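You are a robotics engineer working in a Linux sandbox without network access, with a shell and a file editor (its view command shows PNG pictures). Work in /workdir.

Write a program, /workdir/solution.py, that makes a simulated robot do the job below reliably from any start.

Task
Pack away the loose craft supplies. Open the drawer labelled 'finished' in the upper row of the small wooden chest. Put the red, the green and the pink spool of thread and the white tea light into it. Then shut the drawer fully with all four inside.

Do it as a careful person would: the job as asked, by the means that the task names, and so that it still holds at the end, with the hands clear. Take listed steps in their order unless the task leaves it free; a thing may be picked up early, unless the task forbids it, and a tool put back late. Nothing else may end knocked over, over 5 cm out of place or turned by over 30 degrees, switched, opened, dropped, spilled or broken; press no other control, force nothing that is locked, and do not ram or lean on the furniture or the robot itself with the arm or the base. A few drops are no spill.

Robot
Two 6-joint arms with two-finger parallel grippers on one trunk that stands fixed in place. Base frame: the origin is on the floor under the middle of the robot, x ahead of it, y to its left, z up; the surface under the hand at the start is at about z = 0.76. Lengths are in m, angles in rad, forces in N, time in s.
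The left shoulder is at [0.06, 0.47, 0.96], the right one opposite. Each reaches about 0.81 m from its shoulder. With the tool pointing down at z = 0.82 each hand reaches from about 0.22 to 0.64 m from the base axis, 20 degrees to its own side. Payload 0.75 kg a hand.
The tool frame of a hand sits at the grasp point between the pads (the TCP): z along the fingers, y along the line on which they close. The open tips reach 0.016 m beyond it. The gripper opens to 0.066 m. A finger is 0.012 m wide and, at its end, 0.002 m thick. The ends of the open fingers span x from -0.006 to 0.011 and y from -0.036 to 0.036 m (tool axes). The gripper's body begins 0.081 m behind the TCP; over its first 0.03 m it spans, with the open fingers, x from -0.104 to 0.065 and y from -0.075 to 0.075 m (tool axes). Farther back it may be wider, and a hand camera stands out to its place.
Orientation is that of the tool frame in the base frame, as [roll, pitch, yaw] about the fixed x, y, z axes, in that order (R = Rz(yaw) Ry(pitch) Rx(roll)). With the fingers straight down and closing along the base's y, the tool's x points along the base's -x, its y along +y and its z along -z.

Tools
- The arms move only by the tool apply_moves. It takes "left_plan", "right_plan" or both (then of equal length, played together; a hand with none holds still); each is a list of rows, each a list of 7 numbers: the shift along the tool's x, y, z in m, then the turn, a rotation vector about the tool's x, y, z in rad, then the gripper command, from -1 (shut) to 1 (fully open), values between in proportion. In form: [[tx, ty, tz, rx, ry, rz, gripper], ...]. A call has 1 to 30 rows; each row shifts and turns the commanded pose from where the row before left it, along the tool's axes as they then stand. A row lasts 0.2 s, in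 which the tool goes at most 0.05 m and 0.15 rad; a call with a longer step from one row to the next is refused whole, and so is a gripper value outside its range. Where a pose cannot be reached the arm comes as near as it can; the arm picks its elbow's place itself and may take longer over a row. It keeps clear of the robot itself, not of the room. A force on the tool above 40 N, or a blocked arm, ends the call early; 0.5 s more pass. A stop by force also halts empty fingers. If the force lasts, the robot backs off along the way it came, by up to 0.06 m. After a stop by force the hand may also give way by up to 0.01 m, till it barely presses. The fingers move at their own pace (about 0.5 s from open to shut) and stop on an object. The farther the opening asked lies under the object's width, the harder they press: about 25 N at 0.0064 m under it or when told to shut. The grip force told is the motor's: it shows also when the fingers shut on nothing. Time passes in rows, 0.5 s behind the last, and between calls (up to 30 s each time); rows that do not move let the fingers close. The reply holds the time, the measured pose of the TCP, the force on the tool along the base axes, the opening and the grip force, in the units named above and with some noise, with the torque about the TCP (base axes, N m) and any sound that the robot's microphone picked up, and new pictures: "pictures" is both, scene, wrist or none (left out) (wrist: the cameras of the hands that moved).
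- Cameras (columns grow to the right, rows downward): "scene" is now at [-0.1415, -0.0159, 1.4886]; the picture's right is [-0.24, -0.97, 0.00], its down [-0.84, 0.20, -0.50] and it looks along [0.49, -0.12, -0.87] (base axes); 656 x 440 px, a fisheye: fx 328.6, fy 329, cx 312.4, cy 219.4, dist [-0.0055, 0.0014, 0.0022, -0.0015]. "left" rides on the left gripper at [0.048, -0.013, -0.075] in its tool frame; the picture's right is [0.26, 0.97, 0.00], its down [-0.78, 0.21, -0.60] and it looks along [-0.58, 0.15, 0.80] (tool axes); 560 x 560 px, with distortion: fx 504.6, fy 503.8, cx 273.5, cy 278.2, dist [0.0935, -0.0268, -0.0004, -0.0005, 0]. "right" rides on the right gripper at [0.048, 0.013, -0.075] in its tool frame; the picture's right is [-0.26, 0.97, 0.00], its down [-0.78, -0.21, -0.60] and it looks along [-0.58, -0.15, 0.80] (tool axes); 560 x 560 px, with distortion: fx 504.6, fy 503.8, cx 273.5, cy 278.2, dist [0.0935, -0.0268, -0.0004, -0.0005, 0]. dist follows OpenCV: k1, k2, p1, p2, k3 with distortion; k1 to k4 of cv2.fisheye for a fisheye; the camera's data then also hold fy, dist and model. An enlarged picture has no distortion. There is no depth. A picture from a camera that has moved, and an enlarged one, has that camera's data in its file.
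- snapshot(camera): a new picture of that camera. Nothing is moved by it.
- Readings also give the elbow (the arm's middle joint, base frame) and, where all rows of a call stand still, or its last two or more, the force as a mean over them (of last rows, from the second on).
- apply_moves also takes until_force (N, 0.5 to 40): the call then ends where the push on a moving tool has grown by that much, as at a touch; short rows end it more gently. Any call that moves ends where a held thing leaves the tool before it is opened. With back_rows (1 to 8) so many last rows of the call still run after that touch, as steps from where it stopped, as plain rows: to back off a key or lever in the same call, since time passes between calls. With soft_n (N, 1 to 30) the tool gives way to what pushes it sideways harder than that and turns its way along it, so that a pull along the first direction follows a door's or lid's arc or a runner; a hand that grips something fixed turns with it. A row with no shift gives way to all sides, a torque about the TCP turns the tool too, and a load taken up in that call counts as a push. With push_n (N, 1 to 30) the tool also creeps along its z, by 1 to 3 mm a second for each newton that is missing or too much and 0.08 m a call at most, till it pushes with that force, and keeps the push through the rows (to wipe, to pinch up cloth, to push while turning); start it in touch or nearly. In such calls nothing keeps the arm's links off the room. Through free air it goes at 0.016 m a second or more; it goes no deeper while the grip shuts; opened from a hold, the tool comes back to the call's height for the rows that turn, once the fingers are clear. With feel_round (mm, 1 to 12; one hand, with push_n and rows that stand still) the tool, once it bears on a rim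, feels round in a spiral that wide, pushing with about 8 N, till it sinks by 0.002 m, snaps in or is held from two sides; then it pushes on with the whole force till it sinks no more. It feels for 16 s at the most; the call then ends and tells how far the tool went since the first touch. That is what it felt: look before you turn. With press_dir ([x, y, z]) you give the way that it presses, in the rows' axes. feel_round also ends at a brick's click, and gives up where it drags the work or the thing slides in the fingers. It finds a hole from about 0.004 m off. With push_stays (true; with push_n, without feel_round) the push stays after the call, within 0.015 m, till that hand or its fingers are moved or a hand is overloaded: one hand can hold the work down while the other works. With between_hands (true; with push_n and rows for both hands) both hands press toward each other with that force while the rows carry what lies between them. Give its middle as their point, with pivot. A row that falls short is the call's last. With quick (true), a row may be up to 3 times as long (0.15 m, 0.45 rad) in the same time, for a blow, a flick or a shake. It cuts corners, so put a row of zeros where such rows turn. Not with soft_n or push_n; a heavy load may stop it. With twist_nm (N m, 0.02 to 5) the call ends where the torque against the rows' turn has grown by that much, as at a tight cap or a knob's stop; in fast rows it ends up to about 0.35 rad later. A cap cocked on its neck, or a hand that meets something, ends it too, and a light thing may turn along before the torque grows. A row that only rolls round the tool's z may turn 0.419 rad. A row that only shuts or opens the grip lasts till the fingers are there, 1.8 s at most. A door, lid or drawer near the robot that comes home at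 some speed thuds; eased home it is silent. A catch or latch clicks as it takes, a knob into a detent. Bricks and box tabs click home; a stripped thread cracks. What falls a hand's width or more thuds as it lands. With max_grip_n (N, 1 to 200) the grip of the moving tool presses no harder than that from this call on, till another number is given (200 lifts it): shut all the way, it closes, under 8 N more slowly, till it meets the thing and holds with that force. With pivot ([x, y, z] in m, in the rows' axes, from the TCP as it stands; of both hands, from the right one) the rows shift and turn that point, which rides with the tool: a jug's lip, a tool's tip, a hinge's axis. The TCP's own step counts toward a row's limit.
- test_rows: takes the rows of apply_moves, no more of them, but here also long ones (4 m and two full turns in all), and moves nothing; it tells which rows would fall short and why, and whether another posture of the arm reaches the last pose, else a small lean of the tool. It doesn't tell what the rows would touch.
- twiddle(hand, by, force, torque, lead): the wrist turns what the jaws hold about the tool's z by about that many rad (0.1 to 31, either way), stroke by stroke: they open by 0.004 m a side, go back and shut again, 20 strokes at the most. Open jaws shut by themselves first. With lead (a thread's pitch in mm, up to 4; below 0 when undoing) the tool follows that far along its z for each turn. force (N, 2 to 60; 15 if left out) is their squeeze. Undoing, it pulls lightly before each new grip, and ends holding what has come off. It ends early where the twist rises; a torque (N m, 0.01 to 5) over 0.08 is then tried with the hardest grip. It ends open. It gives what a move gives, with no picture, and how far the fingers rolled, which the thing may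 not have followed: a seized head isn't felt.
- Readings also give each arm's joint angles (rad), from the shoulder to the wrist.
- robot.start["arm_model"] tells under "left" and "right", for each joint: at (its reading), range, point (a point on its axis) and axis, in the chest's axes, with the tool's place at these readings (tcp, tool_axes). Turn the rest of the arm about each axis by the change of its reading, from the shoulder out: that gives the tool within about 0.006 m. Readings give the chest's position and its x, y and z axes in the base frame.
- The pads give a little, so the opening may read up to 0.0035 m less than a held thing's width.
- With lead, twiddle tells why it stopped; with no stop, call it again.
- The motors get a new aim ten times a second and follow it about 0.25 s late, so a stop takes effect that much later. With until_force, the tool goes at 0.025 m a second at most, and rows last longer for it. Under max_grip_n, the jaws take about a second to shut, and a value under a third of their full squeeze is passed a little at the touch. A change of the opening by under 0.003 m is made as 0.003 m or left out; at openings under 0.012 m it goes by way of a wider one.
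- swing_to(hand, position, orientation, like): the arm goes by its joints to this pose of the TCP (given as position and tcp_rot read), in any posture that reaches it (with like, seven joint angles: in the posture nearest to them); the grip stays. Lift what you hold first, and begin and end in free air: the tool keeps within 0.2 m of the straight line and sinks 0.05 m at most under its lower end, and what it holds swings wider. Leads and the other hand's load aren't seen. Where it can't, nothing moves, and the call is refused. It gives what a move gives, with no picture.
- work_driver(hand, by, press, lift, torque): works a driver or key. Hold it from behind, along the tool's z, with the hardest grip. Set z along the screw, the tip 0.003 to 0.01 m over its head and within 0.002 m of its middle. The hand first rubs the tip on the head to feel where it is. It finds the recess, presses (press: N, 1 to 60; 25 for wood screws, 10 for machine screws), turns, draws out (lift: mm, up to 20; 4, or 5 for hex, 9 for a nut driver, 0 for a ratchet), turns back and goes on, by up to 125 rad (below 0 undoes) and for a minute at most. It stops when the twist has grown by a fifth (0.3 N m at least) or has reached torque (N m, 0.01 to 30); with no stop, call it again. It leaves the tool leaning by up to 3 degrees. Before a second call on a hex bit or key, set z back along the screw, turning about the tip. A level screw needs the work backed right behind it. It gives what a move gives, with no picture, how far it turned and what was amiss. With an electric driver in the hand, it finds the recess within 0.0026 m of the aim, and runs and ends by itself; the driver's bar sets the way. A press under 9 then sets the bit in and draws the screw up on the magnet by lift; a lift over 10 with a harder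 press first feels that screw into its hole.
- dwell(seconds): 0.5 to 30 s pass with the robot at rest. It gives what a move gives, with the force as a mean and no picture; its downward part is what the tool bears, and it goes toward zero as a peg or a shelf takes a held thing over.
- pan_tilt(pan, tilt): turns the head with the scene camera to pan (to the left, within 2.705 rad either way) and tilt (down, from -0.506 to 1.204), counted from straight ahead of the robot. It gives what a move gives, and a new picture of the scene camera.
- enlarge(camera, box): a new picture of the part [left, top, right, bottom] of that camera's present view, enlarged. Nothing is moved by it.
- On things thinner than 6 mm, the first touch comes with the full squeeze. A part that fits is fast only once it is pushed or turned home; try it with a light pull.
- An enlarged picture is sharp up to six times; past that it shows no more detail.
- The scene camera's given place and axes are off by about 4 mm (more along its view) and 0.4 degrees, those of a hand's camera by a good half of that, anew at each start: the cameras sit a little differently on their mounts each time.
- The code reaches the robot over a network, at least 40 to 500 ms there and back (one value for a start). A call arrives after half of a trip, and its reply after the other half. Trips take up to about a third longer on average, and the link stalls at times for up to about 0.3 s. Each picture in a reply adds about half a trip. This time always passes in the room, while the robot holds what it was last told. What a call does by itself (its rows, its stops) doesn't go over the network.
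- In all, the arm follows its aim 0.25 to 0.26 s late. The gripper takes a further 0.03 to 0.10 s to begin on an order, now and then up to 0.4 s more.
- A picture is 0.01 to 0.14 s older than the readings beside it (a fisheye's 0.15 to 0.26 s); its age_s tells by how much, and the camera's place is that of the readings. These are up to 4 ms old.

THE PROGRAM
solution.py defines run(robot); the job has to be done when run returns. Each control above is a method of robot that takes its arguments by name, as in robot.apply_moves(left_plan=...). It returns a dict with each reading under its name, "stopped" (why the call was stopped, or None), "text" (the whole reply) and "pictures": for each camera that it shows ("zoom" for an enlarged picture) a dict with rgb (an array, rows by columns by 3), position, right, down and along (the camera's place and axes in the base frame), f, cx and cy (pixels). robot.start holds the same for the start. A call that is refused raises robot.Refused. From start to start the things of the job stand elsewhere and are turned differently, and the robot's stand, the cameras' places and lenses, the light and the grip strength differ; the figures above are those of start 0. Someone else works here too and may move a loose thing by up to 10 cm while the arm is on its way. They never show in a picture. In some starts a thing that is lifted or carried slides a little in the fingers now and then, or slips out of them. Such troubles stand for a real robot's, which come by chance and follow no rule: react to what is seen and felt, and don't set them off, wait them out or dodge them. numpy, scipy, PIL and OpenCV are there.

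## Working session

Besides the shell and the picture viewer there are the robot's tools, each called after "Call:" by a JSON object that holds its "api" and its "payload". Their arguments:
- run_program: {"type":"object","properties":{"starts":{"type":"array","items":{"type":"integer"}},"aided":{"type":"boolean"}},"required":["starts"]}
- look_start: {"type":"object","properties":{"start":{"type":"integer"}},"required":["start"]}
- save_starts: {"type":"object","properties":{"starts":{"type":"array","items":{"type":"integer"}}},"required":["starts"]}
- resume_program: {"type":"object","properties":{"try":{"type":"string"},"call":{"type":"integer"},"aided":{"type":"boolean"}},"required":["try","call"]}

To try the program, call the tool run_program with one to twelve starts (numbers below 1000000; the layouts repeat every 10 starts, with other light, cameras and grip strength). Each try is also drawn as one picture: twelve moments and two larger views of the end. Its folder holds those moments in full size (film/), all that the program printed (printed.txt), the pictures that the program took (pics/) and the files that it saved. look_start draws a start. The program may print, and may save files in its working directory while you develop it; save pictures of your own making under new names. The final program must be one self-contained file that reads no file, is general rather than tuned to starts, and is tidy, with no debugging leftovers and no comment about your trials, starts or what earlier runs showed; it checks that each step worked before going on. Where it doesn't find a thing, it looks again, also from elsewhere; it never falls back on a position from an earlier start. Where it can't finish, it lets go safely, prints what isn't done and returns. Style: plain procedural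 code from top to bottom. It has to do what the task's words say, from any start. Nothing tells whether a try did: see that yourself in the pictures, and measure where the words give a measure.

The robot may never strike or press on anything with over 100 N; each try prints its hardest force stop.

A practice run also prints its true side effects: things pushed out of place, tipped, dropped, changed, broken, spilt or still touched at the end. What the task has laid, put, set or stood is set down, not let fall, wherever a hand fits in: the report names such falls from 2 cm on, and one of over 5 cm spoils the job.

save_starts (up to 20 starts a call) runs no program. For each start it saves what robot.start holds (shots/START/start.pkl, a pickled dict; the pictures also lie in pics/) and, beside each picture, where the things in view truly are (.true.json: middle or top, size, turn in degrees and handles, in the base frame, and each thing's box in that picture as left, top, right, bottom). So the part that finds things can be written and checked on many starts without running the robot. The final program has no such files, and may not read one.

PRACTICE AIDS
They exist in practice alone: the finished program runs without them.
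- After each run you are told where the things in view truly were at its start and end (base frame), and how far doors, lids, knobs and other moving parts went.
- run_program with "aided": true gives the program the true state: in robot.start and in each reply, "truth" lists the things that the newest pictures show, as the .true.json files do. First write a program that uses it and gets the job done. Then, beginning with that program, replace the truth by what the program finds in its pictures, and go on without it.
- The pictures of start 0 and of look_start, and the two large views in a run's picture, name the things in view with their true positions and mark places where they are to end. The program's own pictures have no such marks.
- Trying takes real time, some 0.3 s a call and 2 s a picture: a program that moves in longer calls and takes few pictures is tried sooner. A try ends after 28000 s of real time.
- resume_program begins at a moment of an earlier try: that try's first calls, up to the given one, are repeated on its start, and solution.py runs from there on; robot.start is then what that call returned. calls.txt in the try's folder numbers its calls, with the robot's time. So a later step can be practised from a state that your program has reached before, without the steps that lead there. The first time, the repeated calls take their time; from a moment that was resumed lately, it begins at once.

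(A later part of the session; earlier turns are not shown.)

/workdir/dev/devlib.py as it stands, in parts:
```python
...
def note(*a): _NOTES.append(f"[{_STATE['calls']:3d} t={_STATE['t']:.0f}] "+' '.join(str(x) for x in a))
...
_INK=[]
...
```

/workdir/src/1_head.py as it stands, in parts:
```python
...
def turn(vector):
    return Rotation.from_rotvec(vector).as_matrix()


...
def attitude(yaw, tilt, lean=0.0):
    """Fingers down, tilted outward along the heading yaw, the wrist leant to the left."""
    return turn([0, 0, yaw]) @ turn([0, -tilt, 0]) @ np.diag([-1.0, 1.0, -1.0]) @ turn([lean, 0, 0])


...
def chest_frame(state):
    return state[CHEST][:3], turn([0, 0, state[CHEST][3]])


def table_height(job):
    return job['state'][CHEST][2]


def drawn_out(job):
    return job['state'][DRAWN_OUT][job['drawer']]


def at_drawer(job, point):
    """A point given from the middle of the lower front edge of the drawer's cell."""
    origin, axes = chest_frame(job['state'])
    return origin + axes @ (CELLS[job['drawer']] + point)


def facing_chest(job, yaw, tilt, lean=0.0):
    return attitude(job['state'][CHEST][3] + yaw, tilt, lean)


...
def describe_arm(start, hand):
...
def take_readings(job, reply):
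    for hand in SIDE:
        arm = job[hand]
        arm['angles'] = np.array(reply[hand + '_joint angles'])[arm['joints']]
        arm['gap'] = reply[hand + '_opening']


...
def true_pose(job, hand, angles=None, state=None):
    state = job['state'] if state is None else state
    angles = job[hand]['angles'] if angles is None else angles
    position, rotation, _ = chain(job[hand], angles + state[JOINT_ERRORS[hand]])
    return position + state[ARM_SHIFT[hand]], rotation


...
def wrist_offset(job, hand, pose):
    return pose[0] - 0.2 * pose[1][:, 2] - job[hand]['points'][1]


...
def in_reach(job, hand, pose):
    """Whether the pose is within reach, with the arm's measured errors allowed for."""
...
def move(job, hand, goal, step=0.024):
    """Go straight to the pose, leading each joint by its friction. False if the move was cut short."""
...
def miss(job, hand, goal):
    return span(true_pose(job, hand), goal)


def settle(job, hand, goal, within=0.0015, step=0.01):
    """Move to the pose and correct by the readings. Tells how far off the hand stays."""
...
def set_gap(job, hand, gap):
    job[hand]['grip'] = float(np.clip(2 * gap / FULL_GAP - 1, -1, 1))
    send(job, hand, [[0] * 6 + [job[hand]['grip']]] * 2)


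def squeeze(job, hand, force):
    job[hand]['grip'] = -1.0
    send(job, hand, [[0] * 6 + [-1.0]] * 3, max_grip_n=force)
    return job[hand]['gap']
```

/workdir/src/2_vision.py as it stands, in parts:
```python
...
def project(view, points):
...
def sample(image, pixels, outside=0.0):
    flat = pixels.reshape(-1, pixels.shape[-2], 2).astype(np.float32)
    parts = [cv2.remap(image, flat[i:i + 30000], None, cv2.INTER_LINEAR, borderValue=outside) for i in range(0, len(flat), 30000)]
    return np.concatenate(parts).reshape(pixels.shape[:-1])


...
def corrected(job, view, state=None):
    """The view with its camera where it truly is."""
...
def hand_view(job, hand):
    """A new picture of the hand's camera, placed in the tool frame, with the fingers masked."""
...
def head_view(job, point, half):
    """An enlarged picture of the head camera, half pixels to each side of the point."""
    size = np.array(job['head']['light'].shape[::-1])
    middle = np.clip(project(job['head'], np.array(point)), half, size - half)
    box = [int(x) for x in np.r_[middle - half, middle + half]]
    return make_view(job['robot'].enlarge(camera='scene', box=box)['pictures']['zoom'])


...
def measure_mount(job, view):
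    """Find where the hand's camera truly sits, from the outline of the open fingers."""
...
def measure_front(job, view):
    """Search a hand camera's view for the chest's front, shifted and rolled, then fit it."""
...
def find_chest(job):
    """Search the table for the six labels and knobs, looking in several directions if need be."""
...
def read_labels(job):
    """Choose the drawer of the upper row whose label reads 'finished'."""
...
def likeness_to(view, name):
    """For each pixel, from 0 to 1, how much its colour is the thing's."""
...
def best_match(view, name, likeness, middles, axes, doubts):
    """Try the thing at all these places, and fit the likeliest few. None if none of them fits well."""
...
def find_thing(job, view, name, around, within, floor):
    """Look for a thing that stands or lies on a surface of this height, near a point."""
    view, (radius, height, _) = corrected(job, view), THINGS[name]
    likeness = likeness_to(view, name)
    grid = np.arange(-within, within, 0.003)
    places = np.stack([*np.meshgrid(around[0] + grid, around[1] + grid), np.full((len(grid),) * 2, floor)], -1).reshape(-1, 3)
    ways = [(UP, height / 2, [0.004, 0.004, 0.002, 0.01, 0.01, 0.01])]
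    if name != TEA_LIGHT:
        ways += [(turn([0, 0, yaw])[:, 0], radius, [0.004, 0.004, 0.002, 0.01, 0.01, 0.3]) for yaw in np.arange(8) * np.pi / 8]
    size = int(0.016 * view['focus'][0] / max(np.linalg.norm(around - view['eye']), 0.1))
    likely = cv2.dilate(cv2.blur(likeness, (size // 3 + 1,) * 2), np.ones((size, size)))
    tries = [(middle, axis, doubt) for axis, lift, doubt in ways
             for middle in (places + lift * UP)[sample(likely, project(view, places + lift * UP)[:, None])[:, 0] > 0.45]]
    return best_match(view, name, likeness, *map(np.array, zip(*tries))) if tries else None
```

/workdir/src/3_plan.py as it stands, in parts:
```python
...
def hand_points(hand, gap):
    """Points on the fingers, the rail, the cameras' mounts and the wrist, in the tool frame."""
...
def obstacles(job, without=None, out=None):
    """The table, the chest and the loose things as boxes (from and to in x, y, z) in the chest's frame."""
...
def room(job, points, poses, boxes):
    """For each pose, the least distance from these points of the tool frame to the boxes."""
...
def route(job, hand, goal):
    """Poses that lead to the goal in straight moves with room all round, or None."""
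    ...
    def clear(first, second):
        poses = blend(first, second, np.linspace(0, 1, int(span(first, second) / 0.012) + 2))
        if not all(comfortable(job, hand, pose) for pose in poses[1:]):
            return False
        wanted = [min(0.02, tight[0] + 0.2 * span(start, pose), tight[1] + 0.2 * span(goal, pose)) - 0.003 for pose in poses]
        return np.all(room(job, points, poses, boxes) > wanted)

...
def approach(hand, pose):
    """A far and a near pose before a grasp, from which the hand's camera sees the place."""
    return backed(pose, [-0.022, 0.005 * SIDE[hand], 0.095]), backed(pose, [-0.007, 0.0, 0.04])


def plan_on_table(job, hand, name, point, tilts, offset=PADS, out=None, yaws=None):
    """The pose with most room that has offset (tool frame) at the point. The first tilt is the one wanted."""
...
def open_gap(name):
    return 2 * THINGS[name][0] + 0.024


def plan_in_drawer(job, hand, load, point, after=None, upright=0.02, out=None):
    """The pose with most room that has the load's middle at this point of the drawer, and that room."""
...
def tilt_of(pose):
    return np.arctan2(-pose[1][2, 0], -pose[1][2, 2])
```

```bash
cd /workdir; cat > src/4_steps.py <<'E'


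# Getting about

def holding(job, hand):
    """Whether the fingers still stand on the load; a lost load is forgotten."""
    arm = job[hand]
    if arm['load'] and arm['gap'] < 0.012:
        print('The', arm['load']['name'], 'slipped out of the fingers.')
        arm['load'] = None
    return arm['load'] is not None


def travel(job, hand, goal):
    """Go to the pose by a clear way. Ends early if a load is lost."""
    loaded = holding(job, hand)
    for _ in range(4):
        way = route(job, hand, goal)
        if way is None:
            note('no route', true_pose(job, hand)[0], goal[0])  #dev
            break
        arrived = all(move(job, hand, pose) for pose in way) and miss(job, hand, goal) < 0.02
        if arrived or loaded and not holding(job, hand):
            return
    raise RuntimeError(f'the {hand} hand found no clear way')


def park(job, hand):
    pose = np.array([0.30, 0.45 * SIDE[hand], 1.12]), attitude(0.0, 0.1)
    if miss(job, hand, pose) < 0.06:
        return
    if job['drawer'] is None:
        move(job, hand, pose)
    else:
        travel(job, hand, pose)


def look_at_front(job, hand):
    view = hand_view(job, hand)
    if not job[hand]['measured']:
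        measure_mount(job, view)
    return job[hand]['measured'] and measure_front(job, view)


def calibrate(job, hand):
    """Measure the arm's errors by looking at the chest's front from several poses."""
    side, done = SIDE[hand], 0
    target = at_drawer(job, [0, -0.45 * CELLS[job['drawer']][1], 0])
    set_gap(job, hand, FULL_GAP)
    for x, y, z, tilt in ((-0.22, 0.13, 0.11, 0.3), (-0.17, 0.2, 0.03, 0.55), (-0.21, 0.0, 0.04, 0.5),
                          (-0.11, 0.03, 0.07, 0.3), (-0.2, 0.07, 0.13, 0.15), (-0.23, 0.16, 0.03, 0.6)):
        position = at_drawer(job, [x, side * y, z])
        pose = position, attitude(np.arctan2(target[1] - position[1], target[0] - position[0] + 0.06) - 0.19 * side, tilt)
        if done < 4 and in_reach(job, hand, pose) and room(job, hand_points(hand, FULL_GAP), [pose], obstacles(job))[0] > 0.025:
            travel(job, hand, pose)
            done += look_at_front(job, hand)
    note('calibrated', hand, done, np.round(np.degrees(job['state'][JOINT_ERRORS[hand]]), 1), np.round(job['state'][ARM_SHIFT[hand]] * 1000, 1))  #dev
    if done < 2:
        raise RuntimeError(f'the {hand} hand could not make out the chest')
    job['calibrated'].add(hand)


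def survey(job):
    """Note where the head camera sees the loose things now. Gives the names of those that it saw."""
    around = at_drawer(job, [-0.13, 0, 0]) * [1, 1, 0] + table_height(job) * UP
    job['survey'], seen = head_view(job, around, 170), set()
    for name in THINGS:
        if name not in job['stowed']:
            thing = find_thing(job, job['survey'], name, around, (0.21, 0.46), table_height(job))
            if thing:
                job['things'][name] = thing
                seen.add(name)
    return seen


def locate(job, name):
    """Find the thing on the table, with the arms out of the way if need be."""
    if name in survey(job):
        return
    for hand in SIDE:
        park(job, hand)
    if name not in survey(job):
        raise RuntimeError(f'the {name} was not found')


# The drawer

def knob_pose(job, hand):
    rotation = facing_chest(job, 0.0, 0.9)
    return at_drawer(job, KNOB - [drawn_out(job), 0, 0]) - rotation @ [0.002, 0, 0.005], rotation


def along_runners(job, pose, way):
    return pose[0] - way * chest_frame(job['state'])[1][:, 0], pose[1]


def go_to_knob(job, hand, gap):
    """Bring the open fingers to either side of the knob, by sight."""
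    set_gap(job, hand, FULL_GAP)
    travel(job, hand, along_runners(job, knob_pose(job, hand), 0.06))
    look_at_front(job, hand)
    set_gap(job, hand, gap)
    settle(job, hand, along_runners(job, knob_pose(job, hand), 0.022))
    look_at_front(job, hand)
    settle(job, hand, knob_pose(job, hand), step=0.006)


def leave_knob(job, hand, expected):
    """Draw the hand back and measure how far the drawer stands out now."""
    move(job, hand, along_runners(job, true_pose(job, hand), 0.06), 0.012)
    set_gap(job, hand, FULL_GAP)
    doubt = np.zeros(len(DOUBT))
    doubt[CHEST], doubt[DRAWN_OUT.start + job['drawer']] = (0.002, 0.002, 0, 0.008), 0.01
    job['covariance'] += np.diag(doubt ** 2)
    job['state'][DRAWN_OUT][job['drawer']] = expected
    if not look_at_front(job, hand):
        raise RuntimeError('the drawer could not be made out after it was moved')


def open_drawer(job, hand):
    for _ in range(4):
        if drawn_out(job) > DRAWER_TRAVEL - 0.004:
            return
        go_to_knob(job, hand, 0.04)
        start, out = true_pose(job, hand), drawn_out(job)
        if 0.011 < squeeze(job, hand, 20) < 0.024:
            for goal, step in ((DRAWER_TRAVEL - 0.01, 0.007), (DRAWER_TRAVEL, 0.003), (DRAWER_TRAVEL, 0.003)):
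                if goal - out > (start[0] - true_pose(job, hand)[0])[0] + 0.001:
                    move(job, hand, along_runners(job, start, goal - out), step)
            out += (start[0] - true_pose(job, hand)[0])[0]
        set_gap(job, hand, 0.04)
        leave_knob(job, hand, min(out, DRAWER_TRAVEL))
    if drawn_out(job) < DRAWER_TRAVEL - 0.006:
        raise RuntimeError('the drawer did not open fully')


def shut_drawer(job, hand):
    """Ease the drawer home with a fingertip on each side of its knob."""
    for beyond in (0.002, 0.004, 0.006):
        go_to_knob(job, hand, 0.034)
        home = along_runners(job, knob_pose(job, hand), -drawn_out(job) - 0.005)
        if drawn_out(job) > 0.012:
            move(job, hand, along_runners(job, home, 0.012), 0.006)
        move(job, hand, along_runners(job, home, -beyond), 0.002)
        leave_knob(job, hand, max((home[0] - true_pose(job, hand)[0])[0], 0.0))
        if drawn_out(job) < 0.0015:
            return
    raise RuntimeError('the drawer did not shut fully')


# Taking and setting down

def grip_point(name, thing):
    return thing['middle'] + UP * THINGS[name][2] * abs(thing['axis'][2])


def plan_grasp(job, hand, name, tilts, out=None):
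    return plan_on_table(job, hand, name, grip_point(name, job['things'][name]), tilts, out=out)


def sight(job, hand, name, within):
    """Look at the thing with the hand's camera. Gives how far it is from where it was thought, or None."""
    before = job['things'][name]['middle']
    thing = find_thing(job, hand_view(job, hand), name, before, (within, within), table_height(job))
    if thing is None:
        return None
    job['things'][name] = thing
    return np.linalg.norm(thing['middle'] - before)


def watch_load(job, hand):
    """Measure how the load sits in the fingers now. Tells whether it is still there."""
    view = hand_view(job, hand)
    if not holding(job, hand):
        return False
    load, grid = job[hand]['load'], np.arange(-0.018, 0.019, 0.003)
    tries = [(load['middle'] + [x, 0, z], turn([0, swing, 0]) @ load['axis'], [0.004, 0.001, 0.004, 0.04, 0.15, 0.04])
             for x, z, swing in itertools.product(grid, grid, np.arange(-3, 4) * 0.25)]
    fit = best_match(view, load['name'], likeness_to(view, load['name']), *map(np.array, zip(*tries)))
    if fit:
        load.update(middle=fit['middle'], axis=fit['axis'])
    note('load', fit is not None, np.round(load['middle'] * 1000, 1), np.round(load['axis'], 2), job[hand]['gap'])  #dev
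    return True


def pick_up(job, hand, name, tilts):
    """Take the thing, looking at it all the way, and lift it a little. Tells whether it is in the hand."""
    if hand not in job['calibrated']:
        calibrate(job, hand)
    grasp = plan_grasp(job, hand, name, tilts)
    if grasp is None:
        return False
    set_gap(job, hand, open_gap(name))
    far = approach(hand, grasp)[0]
    travel(job, hand, far)
    for stage, (within, allowed) in enumerate(((0.12, 0.015), (0.04, 0.008), (0.02, 0.006))):
        moved = sight(job, hand, name, within)
        if moved is None and stage < 2 or moved is not None and moved > allowed:
            note('not where expected', name, stage, moved)  #dev
            if stage:
                move(job, hand, far, 0.012)
            return False
        grasp = grip_point(name, job['things'][name]) - grasp[1] @ PADS, grasp[1]
        goal = grasp if stage else approach(hand, grasp)[1]
        if miss(job, hand, goal) > 0.002:
            settle(job, hand, goal, 0.002)
    width, thing = 2 * THINGS[name][0], job['things'][name]
    if not width - 0.007 < squeeze(job, hand, 12) < width + 0.003:
        note('bad grip', job[hand]['gap'])  #dev
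        set_gap(job, hand, open_gap(name))
        move(job, hand, far, 0.012)
        return False
    position, rotation = true_pose(job, hand)
    job[hand]['load'] = {'name': name, 'middle': rotation.T @ (thing['middle'] - position) * [1, 0, 1], 'axis': rotation.T @ thing['axis']}
    del job['things'][name]
    move(job, hand, (position + 0.015 * UP - 0.015 * rotation[:, 2], rotation), 0.01)
    return watch_load(job, hand)


def load_depth(load, rotation):
    """How far the load reaches below its middle."""
    radius, height, _ = THINGS[load['name']]
    upright = min(abs(UP @ rotation @ load['axis']), 1.0)
    return height / 2 * upright + radius * np.sqrt(1 - upright ** 2)


def touch_down(job, hand, place, rotation):
    """Lower the load till it bears on the place, and loosen the fingers."""
    load = job[hand]['load']
    position = place + load_depth(load, rotation) * UP - rotation @ load['middle']
    settle(job, hand, (position + 0.003 * UP, rotation), 0.002, 0.005)
    move(job, hand, (position - 0.001 * UP, rotation), 0.002)
    if true_pose(job, hand)[0][2] > position[2] + 0.0015:
        move(job, hand, (position - 0.001 * UP, rotation), 0.002)
    note('touch', np.round((true_pose(job, hand)[0] - position) * 1000, 1))  #dev
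    set_gap(job, hand, 2 * THINGS[load['name']][0] + 0.005)
    job[hand]['load'] = None


def bare(job, point):
    """Whether the last survey shows nothing but wood round this point of the table."""
    view, grid = corrected(job, job['survey']), np.arange(-0.045, 0.046, 0.003)
    pixels = project(view, point + np.stack([*np.meshgrid(grid, grid), np.zeros((len(grid),) * 2)], -1))
    odd = (np.abs(sample(view['redness'], pixels, 1.0)) > 0.15) | (sample(view['paleness'], pixels) > 0.2) | (sample(view['light'], pixels) < -0.7)
    return odd.mean() < 0.005


def free_place(job, carrier, placer, name, tilt, wanted):
    """A bare place on the table that the carrier reaches, and where the placer can take the thing as wanted."""
    here = job['things'][name]['middle']
    places = [at_drawer(job, [x, SIDE[placer] * y, 0]) * [1, 1, 0] + table_height(job) * UP
              for x, y in itertools.product(np.arange(-0.26, -0.14, 0.025), np.arange(-0.12, 0.3, 0.03))]
    for place in sorted(places, key=lambda place: np.linalg.norm(place - here)):
        apart = all(np.linalg.norm(place - thing['middle']) > 0.085 for other, thing in job['things'].items() if other != name)
        if apart and bare(job, place):
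            point = place + (THINGS[name][1] / 2 + THINGS[name][2]) * UP
            taking = plan_on_table(job, placer, name, point, wanted[:1], out=DRAWER_TRAVEL)
            setting = taking and plan_on_table(job, carrier, name, point, [tilt])
            if setting and np.linalg.norm(wrist_offset(job, placer, taking)) < 0.56:
                return place, setting[1]
    return None


def bring_nearer(job, placer, name, wanted):
    """Move the thing to a place where the placer can take it as wanted. False if no hand can get at it."""
    options = []
    for hand in SIDE:
        grasp = plan_grasp(job, hand, name, [0.45, 0.3, 0.15, 0.6, 0.75])
        if grasp:
            options.append((np.linalg.norm(wrist_offset(job, hand, grasp)) + 0.2 * abs(tilt_of(grasp) - 0.45), hand, tilt_of(grasp)))
    for _, hand, tilt in sorted(options):
        found = free_place(job, hand, placer, name, tilt, wanted)
        if found:
            break
    else:
        return False
    place, rotation = found
    note('bring', name, hand, np.round(place, 3), round(tilt, 2))  #dev
    park(job, 'right' if hand == 'left' else 'left')
    if pick_up(job, hand, name, [tilt]):
        middle = place + THINGS[name][1] / 2 * UP
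        setting = middle - rotation @ job[hand]['load']['middle'], rotation
        travel(job, hand, (setting[0] + 0.025 * UP, rotation))
        if watch_load(job, hand):
            touch_down(job, hand, place, rotation)
            job['things'][name] = {'middle': middle, 'axis': UP}
            set_gap(job, hand, open_gap(name))
            move(job, hand, approach(hand, true_pose(job, hand))[0], 0.012)
    if hand != placer:
        park(job, hand)
    return True


def berth(job, name):
    """Where the thing goes down into the drawer (x), and where it is left (x, y), from the cell's front."""
    if name == TEA_LIGHT:
        return -0.063, -0.063, 0.0
    return ((-0.045, -0.017, 0.004), (-0.051, -0.017, -0.003), (-0.051, -0.022, 0.004))[len(job['stowed']) % 3]


def wanted_tilts(job, hand, name):
    """The tilts at which to take the thing so that it stands upright where it is left."""
    _, x, y = berth(job, name)
    point = [x, y, DRAWER_FLOOR + THINGS[name][1] / 2 + THINGS[name][2]]
    pose, _ = plan_in_drawer(job, hand, {'name': name, 'middle': PADS, 'axis': None}, point, out=DRAWER_TRAVEL)
    return tilt_of(pose) + np.array([-0.02, -0.1, 0.08])


def way_in(job, hand):
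    """The poses that take the load over the drawer's side, down, and back to its berth."""
    load = job[hand]['load']
    entry, x, y = berth(job, load['name'])
    low = DRAWER_FLOOR + THINGS[load['name']][1] / 2
    high = low + 0.064
    points = [[x, y, low], [(x + entry) / 2, y, low + 0.004], [entry, y, low + 0.004], [entry, y, (low + high) / 2],
              [entry, y, high], [entry - 0.02, 0.11 * SIDE[hand], high + 0.004]]
    poses = []
    for point, upright in zip(points, (0.02, 0.01, 0.01, 0.003, 0.003, 0.003)):
        pose, space = plan_in_drawer(job, hand, load, point, poses[-1] if poses else None, upright)
        poses.append(pose)
        note('  way', np.round(pose[0], 3), round(tilt_of(pose), 2), round(pose[1][2, 1], 2), round(space * 1000, 1))  #dev
    return poses[::-1]


def put_in(job, hand):
    """Stand the load in the drawer and draw the hand out again."""
    name = job[hand]['load']['name']
    travel(job, hand, way_in(job, hand)[0])
    if not watch_load(job, hand):
        return
    gate, over, half, down, between, last = way_in(job, hand)
    settle(job, hand, over, 0.003, 0.016)
    settle(job, hand, half, 0.002)
    settle(job, hand, down, 0.002, 0.006)
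    if watch_load(job, hand):
        move(job, hand, between, 0.003)
        _, x, y = berth(job, name)
        touch_down(job, hand, at_drawer(job, [x, y, DRAWER_FLOOR]), last[1])
    job['stowed'].append(name)
    move(job, hand, half, 0.006)
    hand_view(job, hand)  #dev
    move(job, hand, over, 0.012)
    move(job, hand, gate)


def stow(job, hand, name):
    for _ in range(10):
        locate(job, name)
        tilts = wanted_tilts(job, hand, name)
        if plan_grasp(job, hand, name, tilts):
            if pick_up(job, hand, name, tilts):
                put_in(job, hand)
        elif not bring_nearer(job, hand, name, tilts):
            shut_drawer(job, hand)
            clear_the_way(job, hand)
            open_drawer(job, hand)
        if name in job['stowed']:
            return
    raise RuntimeError(f'the {name} could not be put into the drawer')


def clear_the_way(job, hand):
    """Move those things aside that no hand could get at with the drawer open."""
    for name in THINGS:
        for _ in range(5):
            if name in job['stowed']:
                break
            locate(job, name)
            if any(plan_grasp(job, either, name, [0.45, 0.3, 0.15, 0.6, 0.75], DRAWER_TRAVEL) for either in SIDE):
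                break
            if not bring_nearer(job, hand, name, wanted_tilts(job, hand, name)):
                raise RuntimeError(f'no hand can get at the {name}')
E
cat > src/9_run.py <<'E'


# The job

def prepare(robot):
    job = {'robot': robot, 'state': np.zeros(len(DOUBT)), 'covariance': np.diag(DOUBT ** 2), 'drawer': None,
           'things': {}, 'stowed': [], 'calibrated': set()}
    job['state'][DRAWN_OUT] = 0.0005
    for hand in SIDE:
        job[hand] = describe_arm(robot.start, hand)
    take_readings(job, robot.start)
    _STATE['job'] = job  #dev
    return job


def run(robot):
    job = prepare(robot)
    try:
        for hand in SIDE:
            park(job, hand)
        find_chest(job)
        read_labels(job)
        hand = 'left' if at_drawer(job, [0, 0, 0])[1] > -0.005 else 'right'
        survey(job)
        calibrate(job, hand)
        clear_the_way(job, hand)
        open_drawer(job, hand)
        for name in THINGS:
            stow(job, hand, name)
        shut_drawer(job, hand)
        park(job, hand)
        print('All four things are in the drawer, and it is shut.')
    except RuntimeError as trouble:
        print('Not done:', trouble)
E
python3 - <<'E'
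s=open('/workdir/src/2_vision.py').read()
s=s.replace("""    grid = np.arange(-within, within, 0.003)
    places = np.stack([*np.meshgrid(around[0] + grid, around[1] + grid), np.full((len(grid),) * 2, floor)], -1).reshape(-1, 3)
""","""    x, y = [around[i] + np.arange(-within[i], within[i], 0.003) for i in (0, 1)]
    places = np.stack(np.meshgrid(x, y, [floor]), -1).reshape(-1, 3)
""")
open('/workdir/src/2_vision.py','w').write(s)
E
cat > /tmp/t.py <<'E'
exec(open('dev/load.py').read())
WORD=['#'*5]*3
ims=[];inks=[]
for s in (21,26,33,47,58):
    L=pickle.load(open(f'runs/004_start{s}/log.pkl','rb'))
    class R0:
        start=L[0][4]
        def pan_tilt(**k): return L[2][4]
        n=0
        def enlarge(camera,box): R0.n+=1; return L[3 if box[2]-box[0]>300 else 4][4]
    job=prepare(R0); _NOTES.clear(); t=time.time(); find_chest(job)
    try: read_labels(job)
    except RuntimeError: pass
    job['drawer']=0; inks.append(_INK[-3])
    t1=time.time(); survey(job); print(s,job['state'][CHEST],round(t1-t,1),round(time.time()-t1,1))
    T=[t['centre'] for t in L[2][4]['truth'] if t['name'] in('thread spool','tea light')]
    K=[t for t in L[2][4]['truth'] if t['name']=='finished drawer'][0]['handles'][0]; off=job['state'][CHEST][:3]-[0.554,K[1]+0.128,0.76]
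    for n,th in job['things'].items(): d=th['middle']-off-np.array(T); print('   ',n,np.round(d[np.argmin(np.linalg.norm(d,axis=1))]*1000,1),th['hits'],round(th['share'],2),np.round(th['axis'],2))
    if s==21: print('\n'.join(_NOTES))
ink=np.mean(inks,0); ink=(ink-np.median(ink))/(ink.max()-np.median(ink))
print('\n'.join(''.join('#' if v>0.33 else '.' for v in r) for r in ink))
E
python3 /tmp/t.py
```

```text
21 [0.5534 0.1839 0.7586 0.0064] 1.6 0.3
    green spool [-1.5 -0.1  0.3] 26 0.72 [-0.  0.  1.]
    pink spool [-1.4 -0.2  0.4] 27 0.75 [-0. -0.  1.]
    white tea light [ 21.7  -5.7 -13. ] 44 1.0 [ 0. -0.  1.]
[  0 t=0] chest search (np.float64(11.836192490160466), (np.float64(0.546), np.float64(0.18388750156240746), 0.76, np.float64(0.0)))
[  0 t=0] front None 243 0.86 look [0. 0. 0. 0. 0. 0.] out [0.6 0.8 1.1 0.3 0.2 0. ]
[  0 t=0] labels [1. 1. 1.]
[  0 t=0] match red spool [([0.4689, -0.1403, 0.7799], np.float64(1.0), 19, np.float64(0.53)), ([0.4661, -0.1387, 0.7724], np.float64(-0.0), 16, np.float64(0.44)), ([0.4688, -0.1447, 0.7725], np.float64(0.0), 14, np.float64(0.39)), ([0.4732, -0.1401, 0.7727], np.float64(-0.0), 13, np.float64(0.36))]
[  0 t=0] match green spool [([0.4508, -0.0892, 0.7799], np.float64(1.0), 26, np.float64(0.72)), ([0.4448, -0.0902, 0.7725], np.float64(0.0), 21, np.float64(0.58)), ([0.4483, -0.0859, 0.7726], np.float64(-0.0), 14, np.float64(0.39)), ([0.453, -0.0916, 0.7723], np.float64(0.0), 13, np.float64(0.36))]
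[  0 t=0] match pink spool [([0.505, 0.2337, 0.78], np.float64(1.0), 27, np.float64(0.75)), ([0.4951, 0.2329, 0.7722], np.float64(-0.0), 24, np.float64(0.67)), ([0.4974, 0.2281, 0.7722], np.float64(-0.0), 23, np.float64(0.64)), ([0.5033, 0.2247, 0.7727], np.float64(-0.0), 16, np.float64(0.44))]
[  0 t=0] match white tea light [([0.4931, -0.1468, 0.7666], np.float64(1.0), 44, np.float64(1.0)), ([0.4039, 0.0746, 0.7673], np.float64(1.0), 44, np.float64(1.0)), ([0.5278, 0.2394, 0.767], np.float64(1.0), 31, np.float64(0.7)), ([0.6071, -0.1031, 0.7669], np.float64(1.0), 21, np.float64(0.48))]
26 [ 0.5565  0.2264  0.7598 -0.003 ] 1.8 0.3
    green spool [-3.1  1.2  0.5] 26 0.72 [-0.  0.  1.]
    pink spool [0.7 1.5 0.3] 36 1.0 [-0. -0.  1.]
    white tea light [-2.6  0.1 -3.4] 44 1.0 [-0. -0.  1.]
33 [0.5566 0.1831 0.758  0.0024] 2.0 0.3
    green spool [-1.7  0.8  0.2] 26 0.72 [-0.  0.  1.]
    pink spool [-0.8  1.   0.5] 28 0.78 [-0. -0.  1.]
    white tea light [-2.3  0.6 -3.3] 44 1.0 [-0. -0.  1.]
47 [0.56   0.1828 0.7585 0.0057] 1.7 0.3
    red spool [-1.2 -0.3  0.1] 26 0.72 [-0.  0.  1.]
    green spool [-0.7 -0.4  0.5] 27 0.75 [-0.  0.  1.]
    pink spool [-0.2  0.3  0.5] 36 1.0 [-0. -0.  1.]
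    white tea light [-2.  -0.2 -3.6] 44 1.0 [-0. -0.  1.]
58 [0.5529 0.1827 0.7602 0.0045] 1.8 0.4
    pink spool [-1.8  0.2  0.6] 28 0.78 [-0. -0.  1.]
    white tea light [-3.  -0.2 -3.4] 44 1.0 [-0. -0.  1.]
..............................................................................................
..............................................................................................
..............................................................................................
..............................................................................................
..............................................................................................
.........................##...........................#.......................................
........................####........................####..............###.....................
.......................#####........................####.............####.....................
.......................######......................#####.............####.....................
......................########.....................#####............#####.....................
......................########.....................#####............#####.....................
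......................########..........#.........######............#####.....................
.....................#########..........#.........######...........#####......................
.....................#########..######.##.........#######..####...######......................
.....................####################....##...######################......................
.....................#####################..####.######################.......................
.....................##################################################.......................
.....................##################################################.......................
.....................##################################################.......................
.....................#############.##################.################........................
.....................######..................#####............................................
.....................#####....................................................................
.....................#####....................................................................
......................###.....................................................................
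......................###.....................................................................
..............................................................................................
..............................................................................................
..............................................................................................
..............................................................................................
```

```bash
cd /workdir; ls; ls runs dev src; wc -l src/*; cat src/1_head.py
```

```text
dev
pics
runs
shots
solution.py
src
start0
view
dev:
base.py
build.py
clear.py
devlib.py
e1.py
e2.py
e3.py
e4.py
load.py
mont.py
opt.py
plot.py
v0.py

runs:
002_start0
003_start0
004_start21
004_start26
004_start33
004_start47
004_start58
007_start21
007_start47
008_start21
008_start47

src:
1_head.py
2_vision.py
3_plan.py
4_steps.py
9_run.py
  244 src/1_head.py
  364 src/2_vision.py
  156 src/3_plan.py
  372 src/4_steps.py
   34 src/9_run.py
 1170 total
"""Open the drawer labelled 'finished', put three spools and a tea light into it, and shut it.

The head camera finds the chest and the things. The hand cameras measure the arms' errors
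against the chest's labels and knobs, aim each grasp and watch what is held. A pose is a
pair: the true position and the true orientation of a tool in the base frame.
"""
import itertools

import cv2
import numpy as np
from scipy.spatial.transform import Rotation

UP = np.array([0.0, 0.0, 1.0])
TABLE = 0.76
SIDE = {'left': 1, 'right': -1}

# The chest, in its own frame: the origin lies on the table under the middle of its front.
CELLS = np.array([[0.0, 0.128 * column, 0.096 * row] for row in (1, 0) for column in (-1, 0, 1)])
LABEL = np.array([-0.0080, 0.0, 0.0740])
LABEL_HALF = np.array([0.0, 0.0301, 0.00915])
KNOB = np.array([-0.0237, 0.0, 0.0389])
DRAWER_FLOOR = 0.015
DRAWER_TRAVEL = 0.12

# The things: radius, height, and how far above their middle they are gripped.
TEA_LIGHT = 'white tea light'
THINGS = {'red spool': (0.014, 0.043, 0.012), 'green spool': (0.014, 0.043, 0.012),
          'pink spool': (0.014, 0.043, 0.012), TEA_LIGHT: (0.019, 0.0165, 0.007)}

# The hand: the point between the pads that takes a thing, and the wrist's longest reach.
PADS = np.array([0.002, 0.0, 0.008])
FULL_GAP = 0.066
REACH = 0.591

# All that is measured together lies in one vector with one covariance.
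JOINT_ERRORS = {'left': slice(0, 6), 'right': slice(9, 15)}
ARM_SHIFT = {'left': slice(6, 9), 'right': slice(15, 18)}
HEAD_ERROR = slice(18, 24)
CHEST = slice(24, 28)
DRAWN_OUT = slice(28, 34)
LOOK_ERROR = slice(34, 40)
ARM_DOUBT = [0.012, 0.012, 0.012, 0.04, 0.035, 0.06, 0.005, 0.005, 0.005]
LOOK_DOUBT = [0.003] * 3 + [0.0005] * 3
DOUBT = np.array(ARM_DOUBT * 2 + [0.007] * 3 + [0.004, 0.004, 0.006] + [0.02, 0.02, 0.003, 0.03]
                 + [0.001] * 6 + LOOK_DOUBT)


# Geometry

def unit(v):
    return v / np.maximum(np.linalg.norm(v, axis=-1, keepdims=True), 1e-12)


def turn(vector):
    return Rotation.from_rotvec(vector).as_matrix()


def turn_between(first, second):
    return Rotation.from_matrix(second @ first.T).as_rotvec()


def attitude(yaw, tilt, lean=0.0):
    """Fingers down, tilted outward along the heading yaw, the wrist leant to the left."""
    return turn([0, 0, yaw]) @ turn([0, -tilt, 0]) @ np.diag([-1.0, 1.0, -1.0]) @ turn([lean, 0, 0])


def blend(start, goal, shares):
    spin = turn_between(start[1], goal[1])
    return [(start[0] + share * (goal[0] - start[0]), turn(share * spin) @ start[1]) for share in shares]


def span(start, goal):
    """The length of a move, with a turn counted as the way that it takes the hand's body."""
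    return max(np.linalg.norm(goal[0] - start[0]), 0.2 * np.linalg.norm(turn_between(start[1], goal[1])))


def chest_frame(state):
    return state[CHEST][:3], turn([0, 0, state[CHEST][3]])


def table_height(job):
    return job['state'][CHEST][2]


def drawn_out(job):
    return job['state'][DRAWN_OUT][job['drawer']]


def at_drawer(job, point):
    """A point given from the middle of the lower front edge of the drawer's cell."""
    origin, axes = chest_frame(job['state'])
    return origin + axes @ (CELLS[job['drawer']] + point)


def facing_chest(job, yaw, tilt, lean=0.0):
    return attitude(job['state'][CHEST][3] + yaw, tilt, lean)


# The arms

def describe_arm(start, hand):
    model = start['arm_model'][hand]
    joints = [i for i, axis in enumerate(model['axis']) if any(axis)]
    lift = np.array(start['chest position'])
    return {'joints': joints, 'zero': np.array(model['at'])[joints],
            'axes': unit(np.array(model['axis'])[joints]), 'points': np.array(model['point'])[joints] + lift,
            'tcp': np.array(model['tcp']) + lift, 'tool': Rotation.from_matrix(np.array(model['tool_axes']).T).as_matrix(),
            'slack': np.zeros(6), 'grip': 1.0, 'mount': np.zeros(3), 'measured': False, 'load': None}


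def take_readings(job, reply):
    for hand in SIDE:
        arm = job[hand]
        arm['angles'] = np.array(reply[hand + '_joint angles'])[arm['joints']]
        arm['gap'] = reply[hand + '_opening']


def chain(arm, angles):
    """The tool's position and orientation at these joint angles, and its Jacobian."""
    axes, points = np.empty((6, 3)), np.empty((6, 3))
    rotation, shift = np.eye(3), np.zeros(3)
    for i, step in enumerate(turn(arm['axes'] * (angles - arm['zero'])[:, None])):
        axes[i], points[i] = rotation @ arm['axes'][i], rotation @ arm['points'][i] + shift
        rotation = rotation @ step
        shift = points[i] - rotation @ arm['points'][i]
    position = rotation @ arm['tcp'] + shift
    return position, rotation @ arm['tool'], np.hstack([np.cross(axes, position - points), 0.2 * axes]).T


def true_pose(job, hand, angles=None, state=None):
    state = job['state'] if state is None else state
    angles = job[hand]['angles'] if angles is None else angles
    position, rotation, _ = chain(job[hand], angles + state[JOINT_ERRORS[hand]])
    return position + state[ARM_SHIFT[hand]], rotation


def joint_angles(job, hand, pose, guess):
    """The readings at which the tool truly has this pose, or None."""
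    errors, angles = job['state'][JOINT_ERRORS[hand]], guess.copy()
    for _ in range(25):
        position, rotation, jacobian = chain(job[hand], angles + errors)
        miss = np.r_[pose[0] - job['state'][ARM_SHIFT[hand]] - position, 0.2 * turn_between(rotation, pose[1])]
        if np.abs(miss).max() < 5e-5:
            return angles
        step = np.linalg.solve(jacobian.T @ jacobian + 1e-6 * np.eye(6), jacobian.T @ miss)
        angles += step / max(1.0, np.abs(step).max() / 0.4)
    return None


def wrist_offset(job, hand, pose):
    return pose[0] - 0.2 * pose[1][:, 2] - job[hand]['points'][1]


def comfortable(job, hand, pose):
    """Whether the arm takes this pose with a bent elbow and a bent wrist."""
    wrist = wrist_offset(job, hand, pose)
    if not 0.2 < np.linalg.norm(wrist) < REACH + 0.01:
        return False
    bend = np.arccos(np.linalg.norm(wrist) / 0.606)
    rise = np.arctan2(wrist[2], np.hypot(wrist[0], wrist[1]))
    heading = np.arctan2(wrist[1], wrist[0])
    forearm = np.r_[np.cos(rise - bend) * np.array([np.cos(heading), np.sin(heading)]), np.sin(rise - bend)]
    under = np.cross([-np.sin(heading), np.cos(heading), 0], forearm)
    flex, sideways = pose[1][:, 2] @ under, pose[1][:, 2] @ np.cross(forearm, under)
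    return flex > -0.3 * abs(sideways) and np.hypot(flex, sideways) > 0.24 and pose[1][:, 2] @ forearm > -0.58


def in_reach(job, hand, pose):
    """Whether the pose is within reach, with the arm's measured errors allowed for."""
    if not comfortable(job, hand, pose):
        return False
    wrist = wrist_offset(job, hand, pose) - job['state'][ARM_SHIFT[hand]]
    bend = 2 * np.arccos(min(np.linalg.norm(wrist) / 0.606, 1.0)) - job['state'][JOINT_ERRORS[hand]][2]
    return 0.606 * np.cos(bend / 2) < REACH


def aim(arm, angles, slack):
    """The command that holds the joints at these angles; slack is their place in the friction band."""
    position, rotation, _ = chain(arm, angles)
    lever = np.sum((position - 0.2 * rotation[:, 2] - arm['points'][1])[:2] ** 2)
    band = np.array([0.002, 0.009 + 0.042 * lever, 0.007, 0.003, 0.005, 0.003])
    sag = np.array([0.0, 0.008 - 0.077 * lever, 0.0, 0.0, 0.0, 0.0])
    return chain(arm, angles + sag + band * slack)[:2]


def send(job, hand, rows, **options):
    reply = job['robot'].apply_moves(**{hand + '_plan': [[float(x) for x in row] for row in rows]}, **options)
    take_readings(job, reply)
    return reply


def move(job, hand, goal, step=0.024):
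    """Go straight to the pose, leading each joint by its friction. False if the move was cut short."""
    arm, start = job[hand], true_pose(job, hand)
    count = int(np.clip(np.ceil(1.3 * span(start, goal) / step), 1, 27))
    even = np.arange(1, count + 1) / count
    angles, slack = arm['angles'], arm['slack']
    command, rows = aim(arm, angles, slack), []
    for pose in blend(start, goal, even - 0.1 * np.sin(2 * np.pi * even) / np.pi):
        following = joint_angles(job, hand, pose, angles)
        if following is None:
            note('no angles', pose[0])  #dev
            break
        angles, slack = following, np.clip(slack + (following - angles) / 0.0015, -1, 1)
        target = aim(arm, angles, slack)
        parts = int(np.ceil(span(command, target) / 0.028 + 1e-6))
        for part in blend(command, target, np.arange(1, parts + 1) / parts):
            rows.append([*command[1].T @ (part[0] - command[0]), *command[1].T @ turn_between(command[1], part[1]), arm['grip']])
            command = part
    arm['slack'] = slack
    for first in range(0, len(rows), 30):
        reply = send(job, hand, rows[first:first + 30])
        if reply['stopped']:
            note('stopped', reply['stopped'], reply[hand + '_ft_force'])  #dev
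            arm['slack'] = np.zeros(6)
            return False
    note_move(job, hand, goal, reply if rows else None)  #dev
    return following is not None


def miss(job, hand, goal):
    return span(true_pose(job, hand), goal)


def settle(job, hand, goal, within=0.0015, step=0.01):
    """Move to the pose and correct by the readings. Tells how far off the hand stays."""
    for _ in range(4):
        move(job, hand, goal, step)
        position, rotation = true_pose(job, hand)
        off = max(np.linalg.norm(goal[0] - position), 0.08 * np.linalg.norm(turn_between(rotation, goal[1])))
        if off < within:
            break
    return off


def set_gap(job, hand, gap):
    job[hand]['grip'] = float(np.clip(2 * gap / FULL_GAP - 1, -1, 1))
    send(job, hand, [[0] * 6 + [job[hand]['grip']]] * 2)


def squeeze(job, hand, force):
    job[hand]['grip'] = -1.0
    send(job, hand, [[0] * 6 + [-1.0]] * 3, max_grip_n=force)
    return job[hand]['gap']
```

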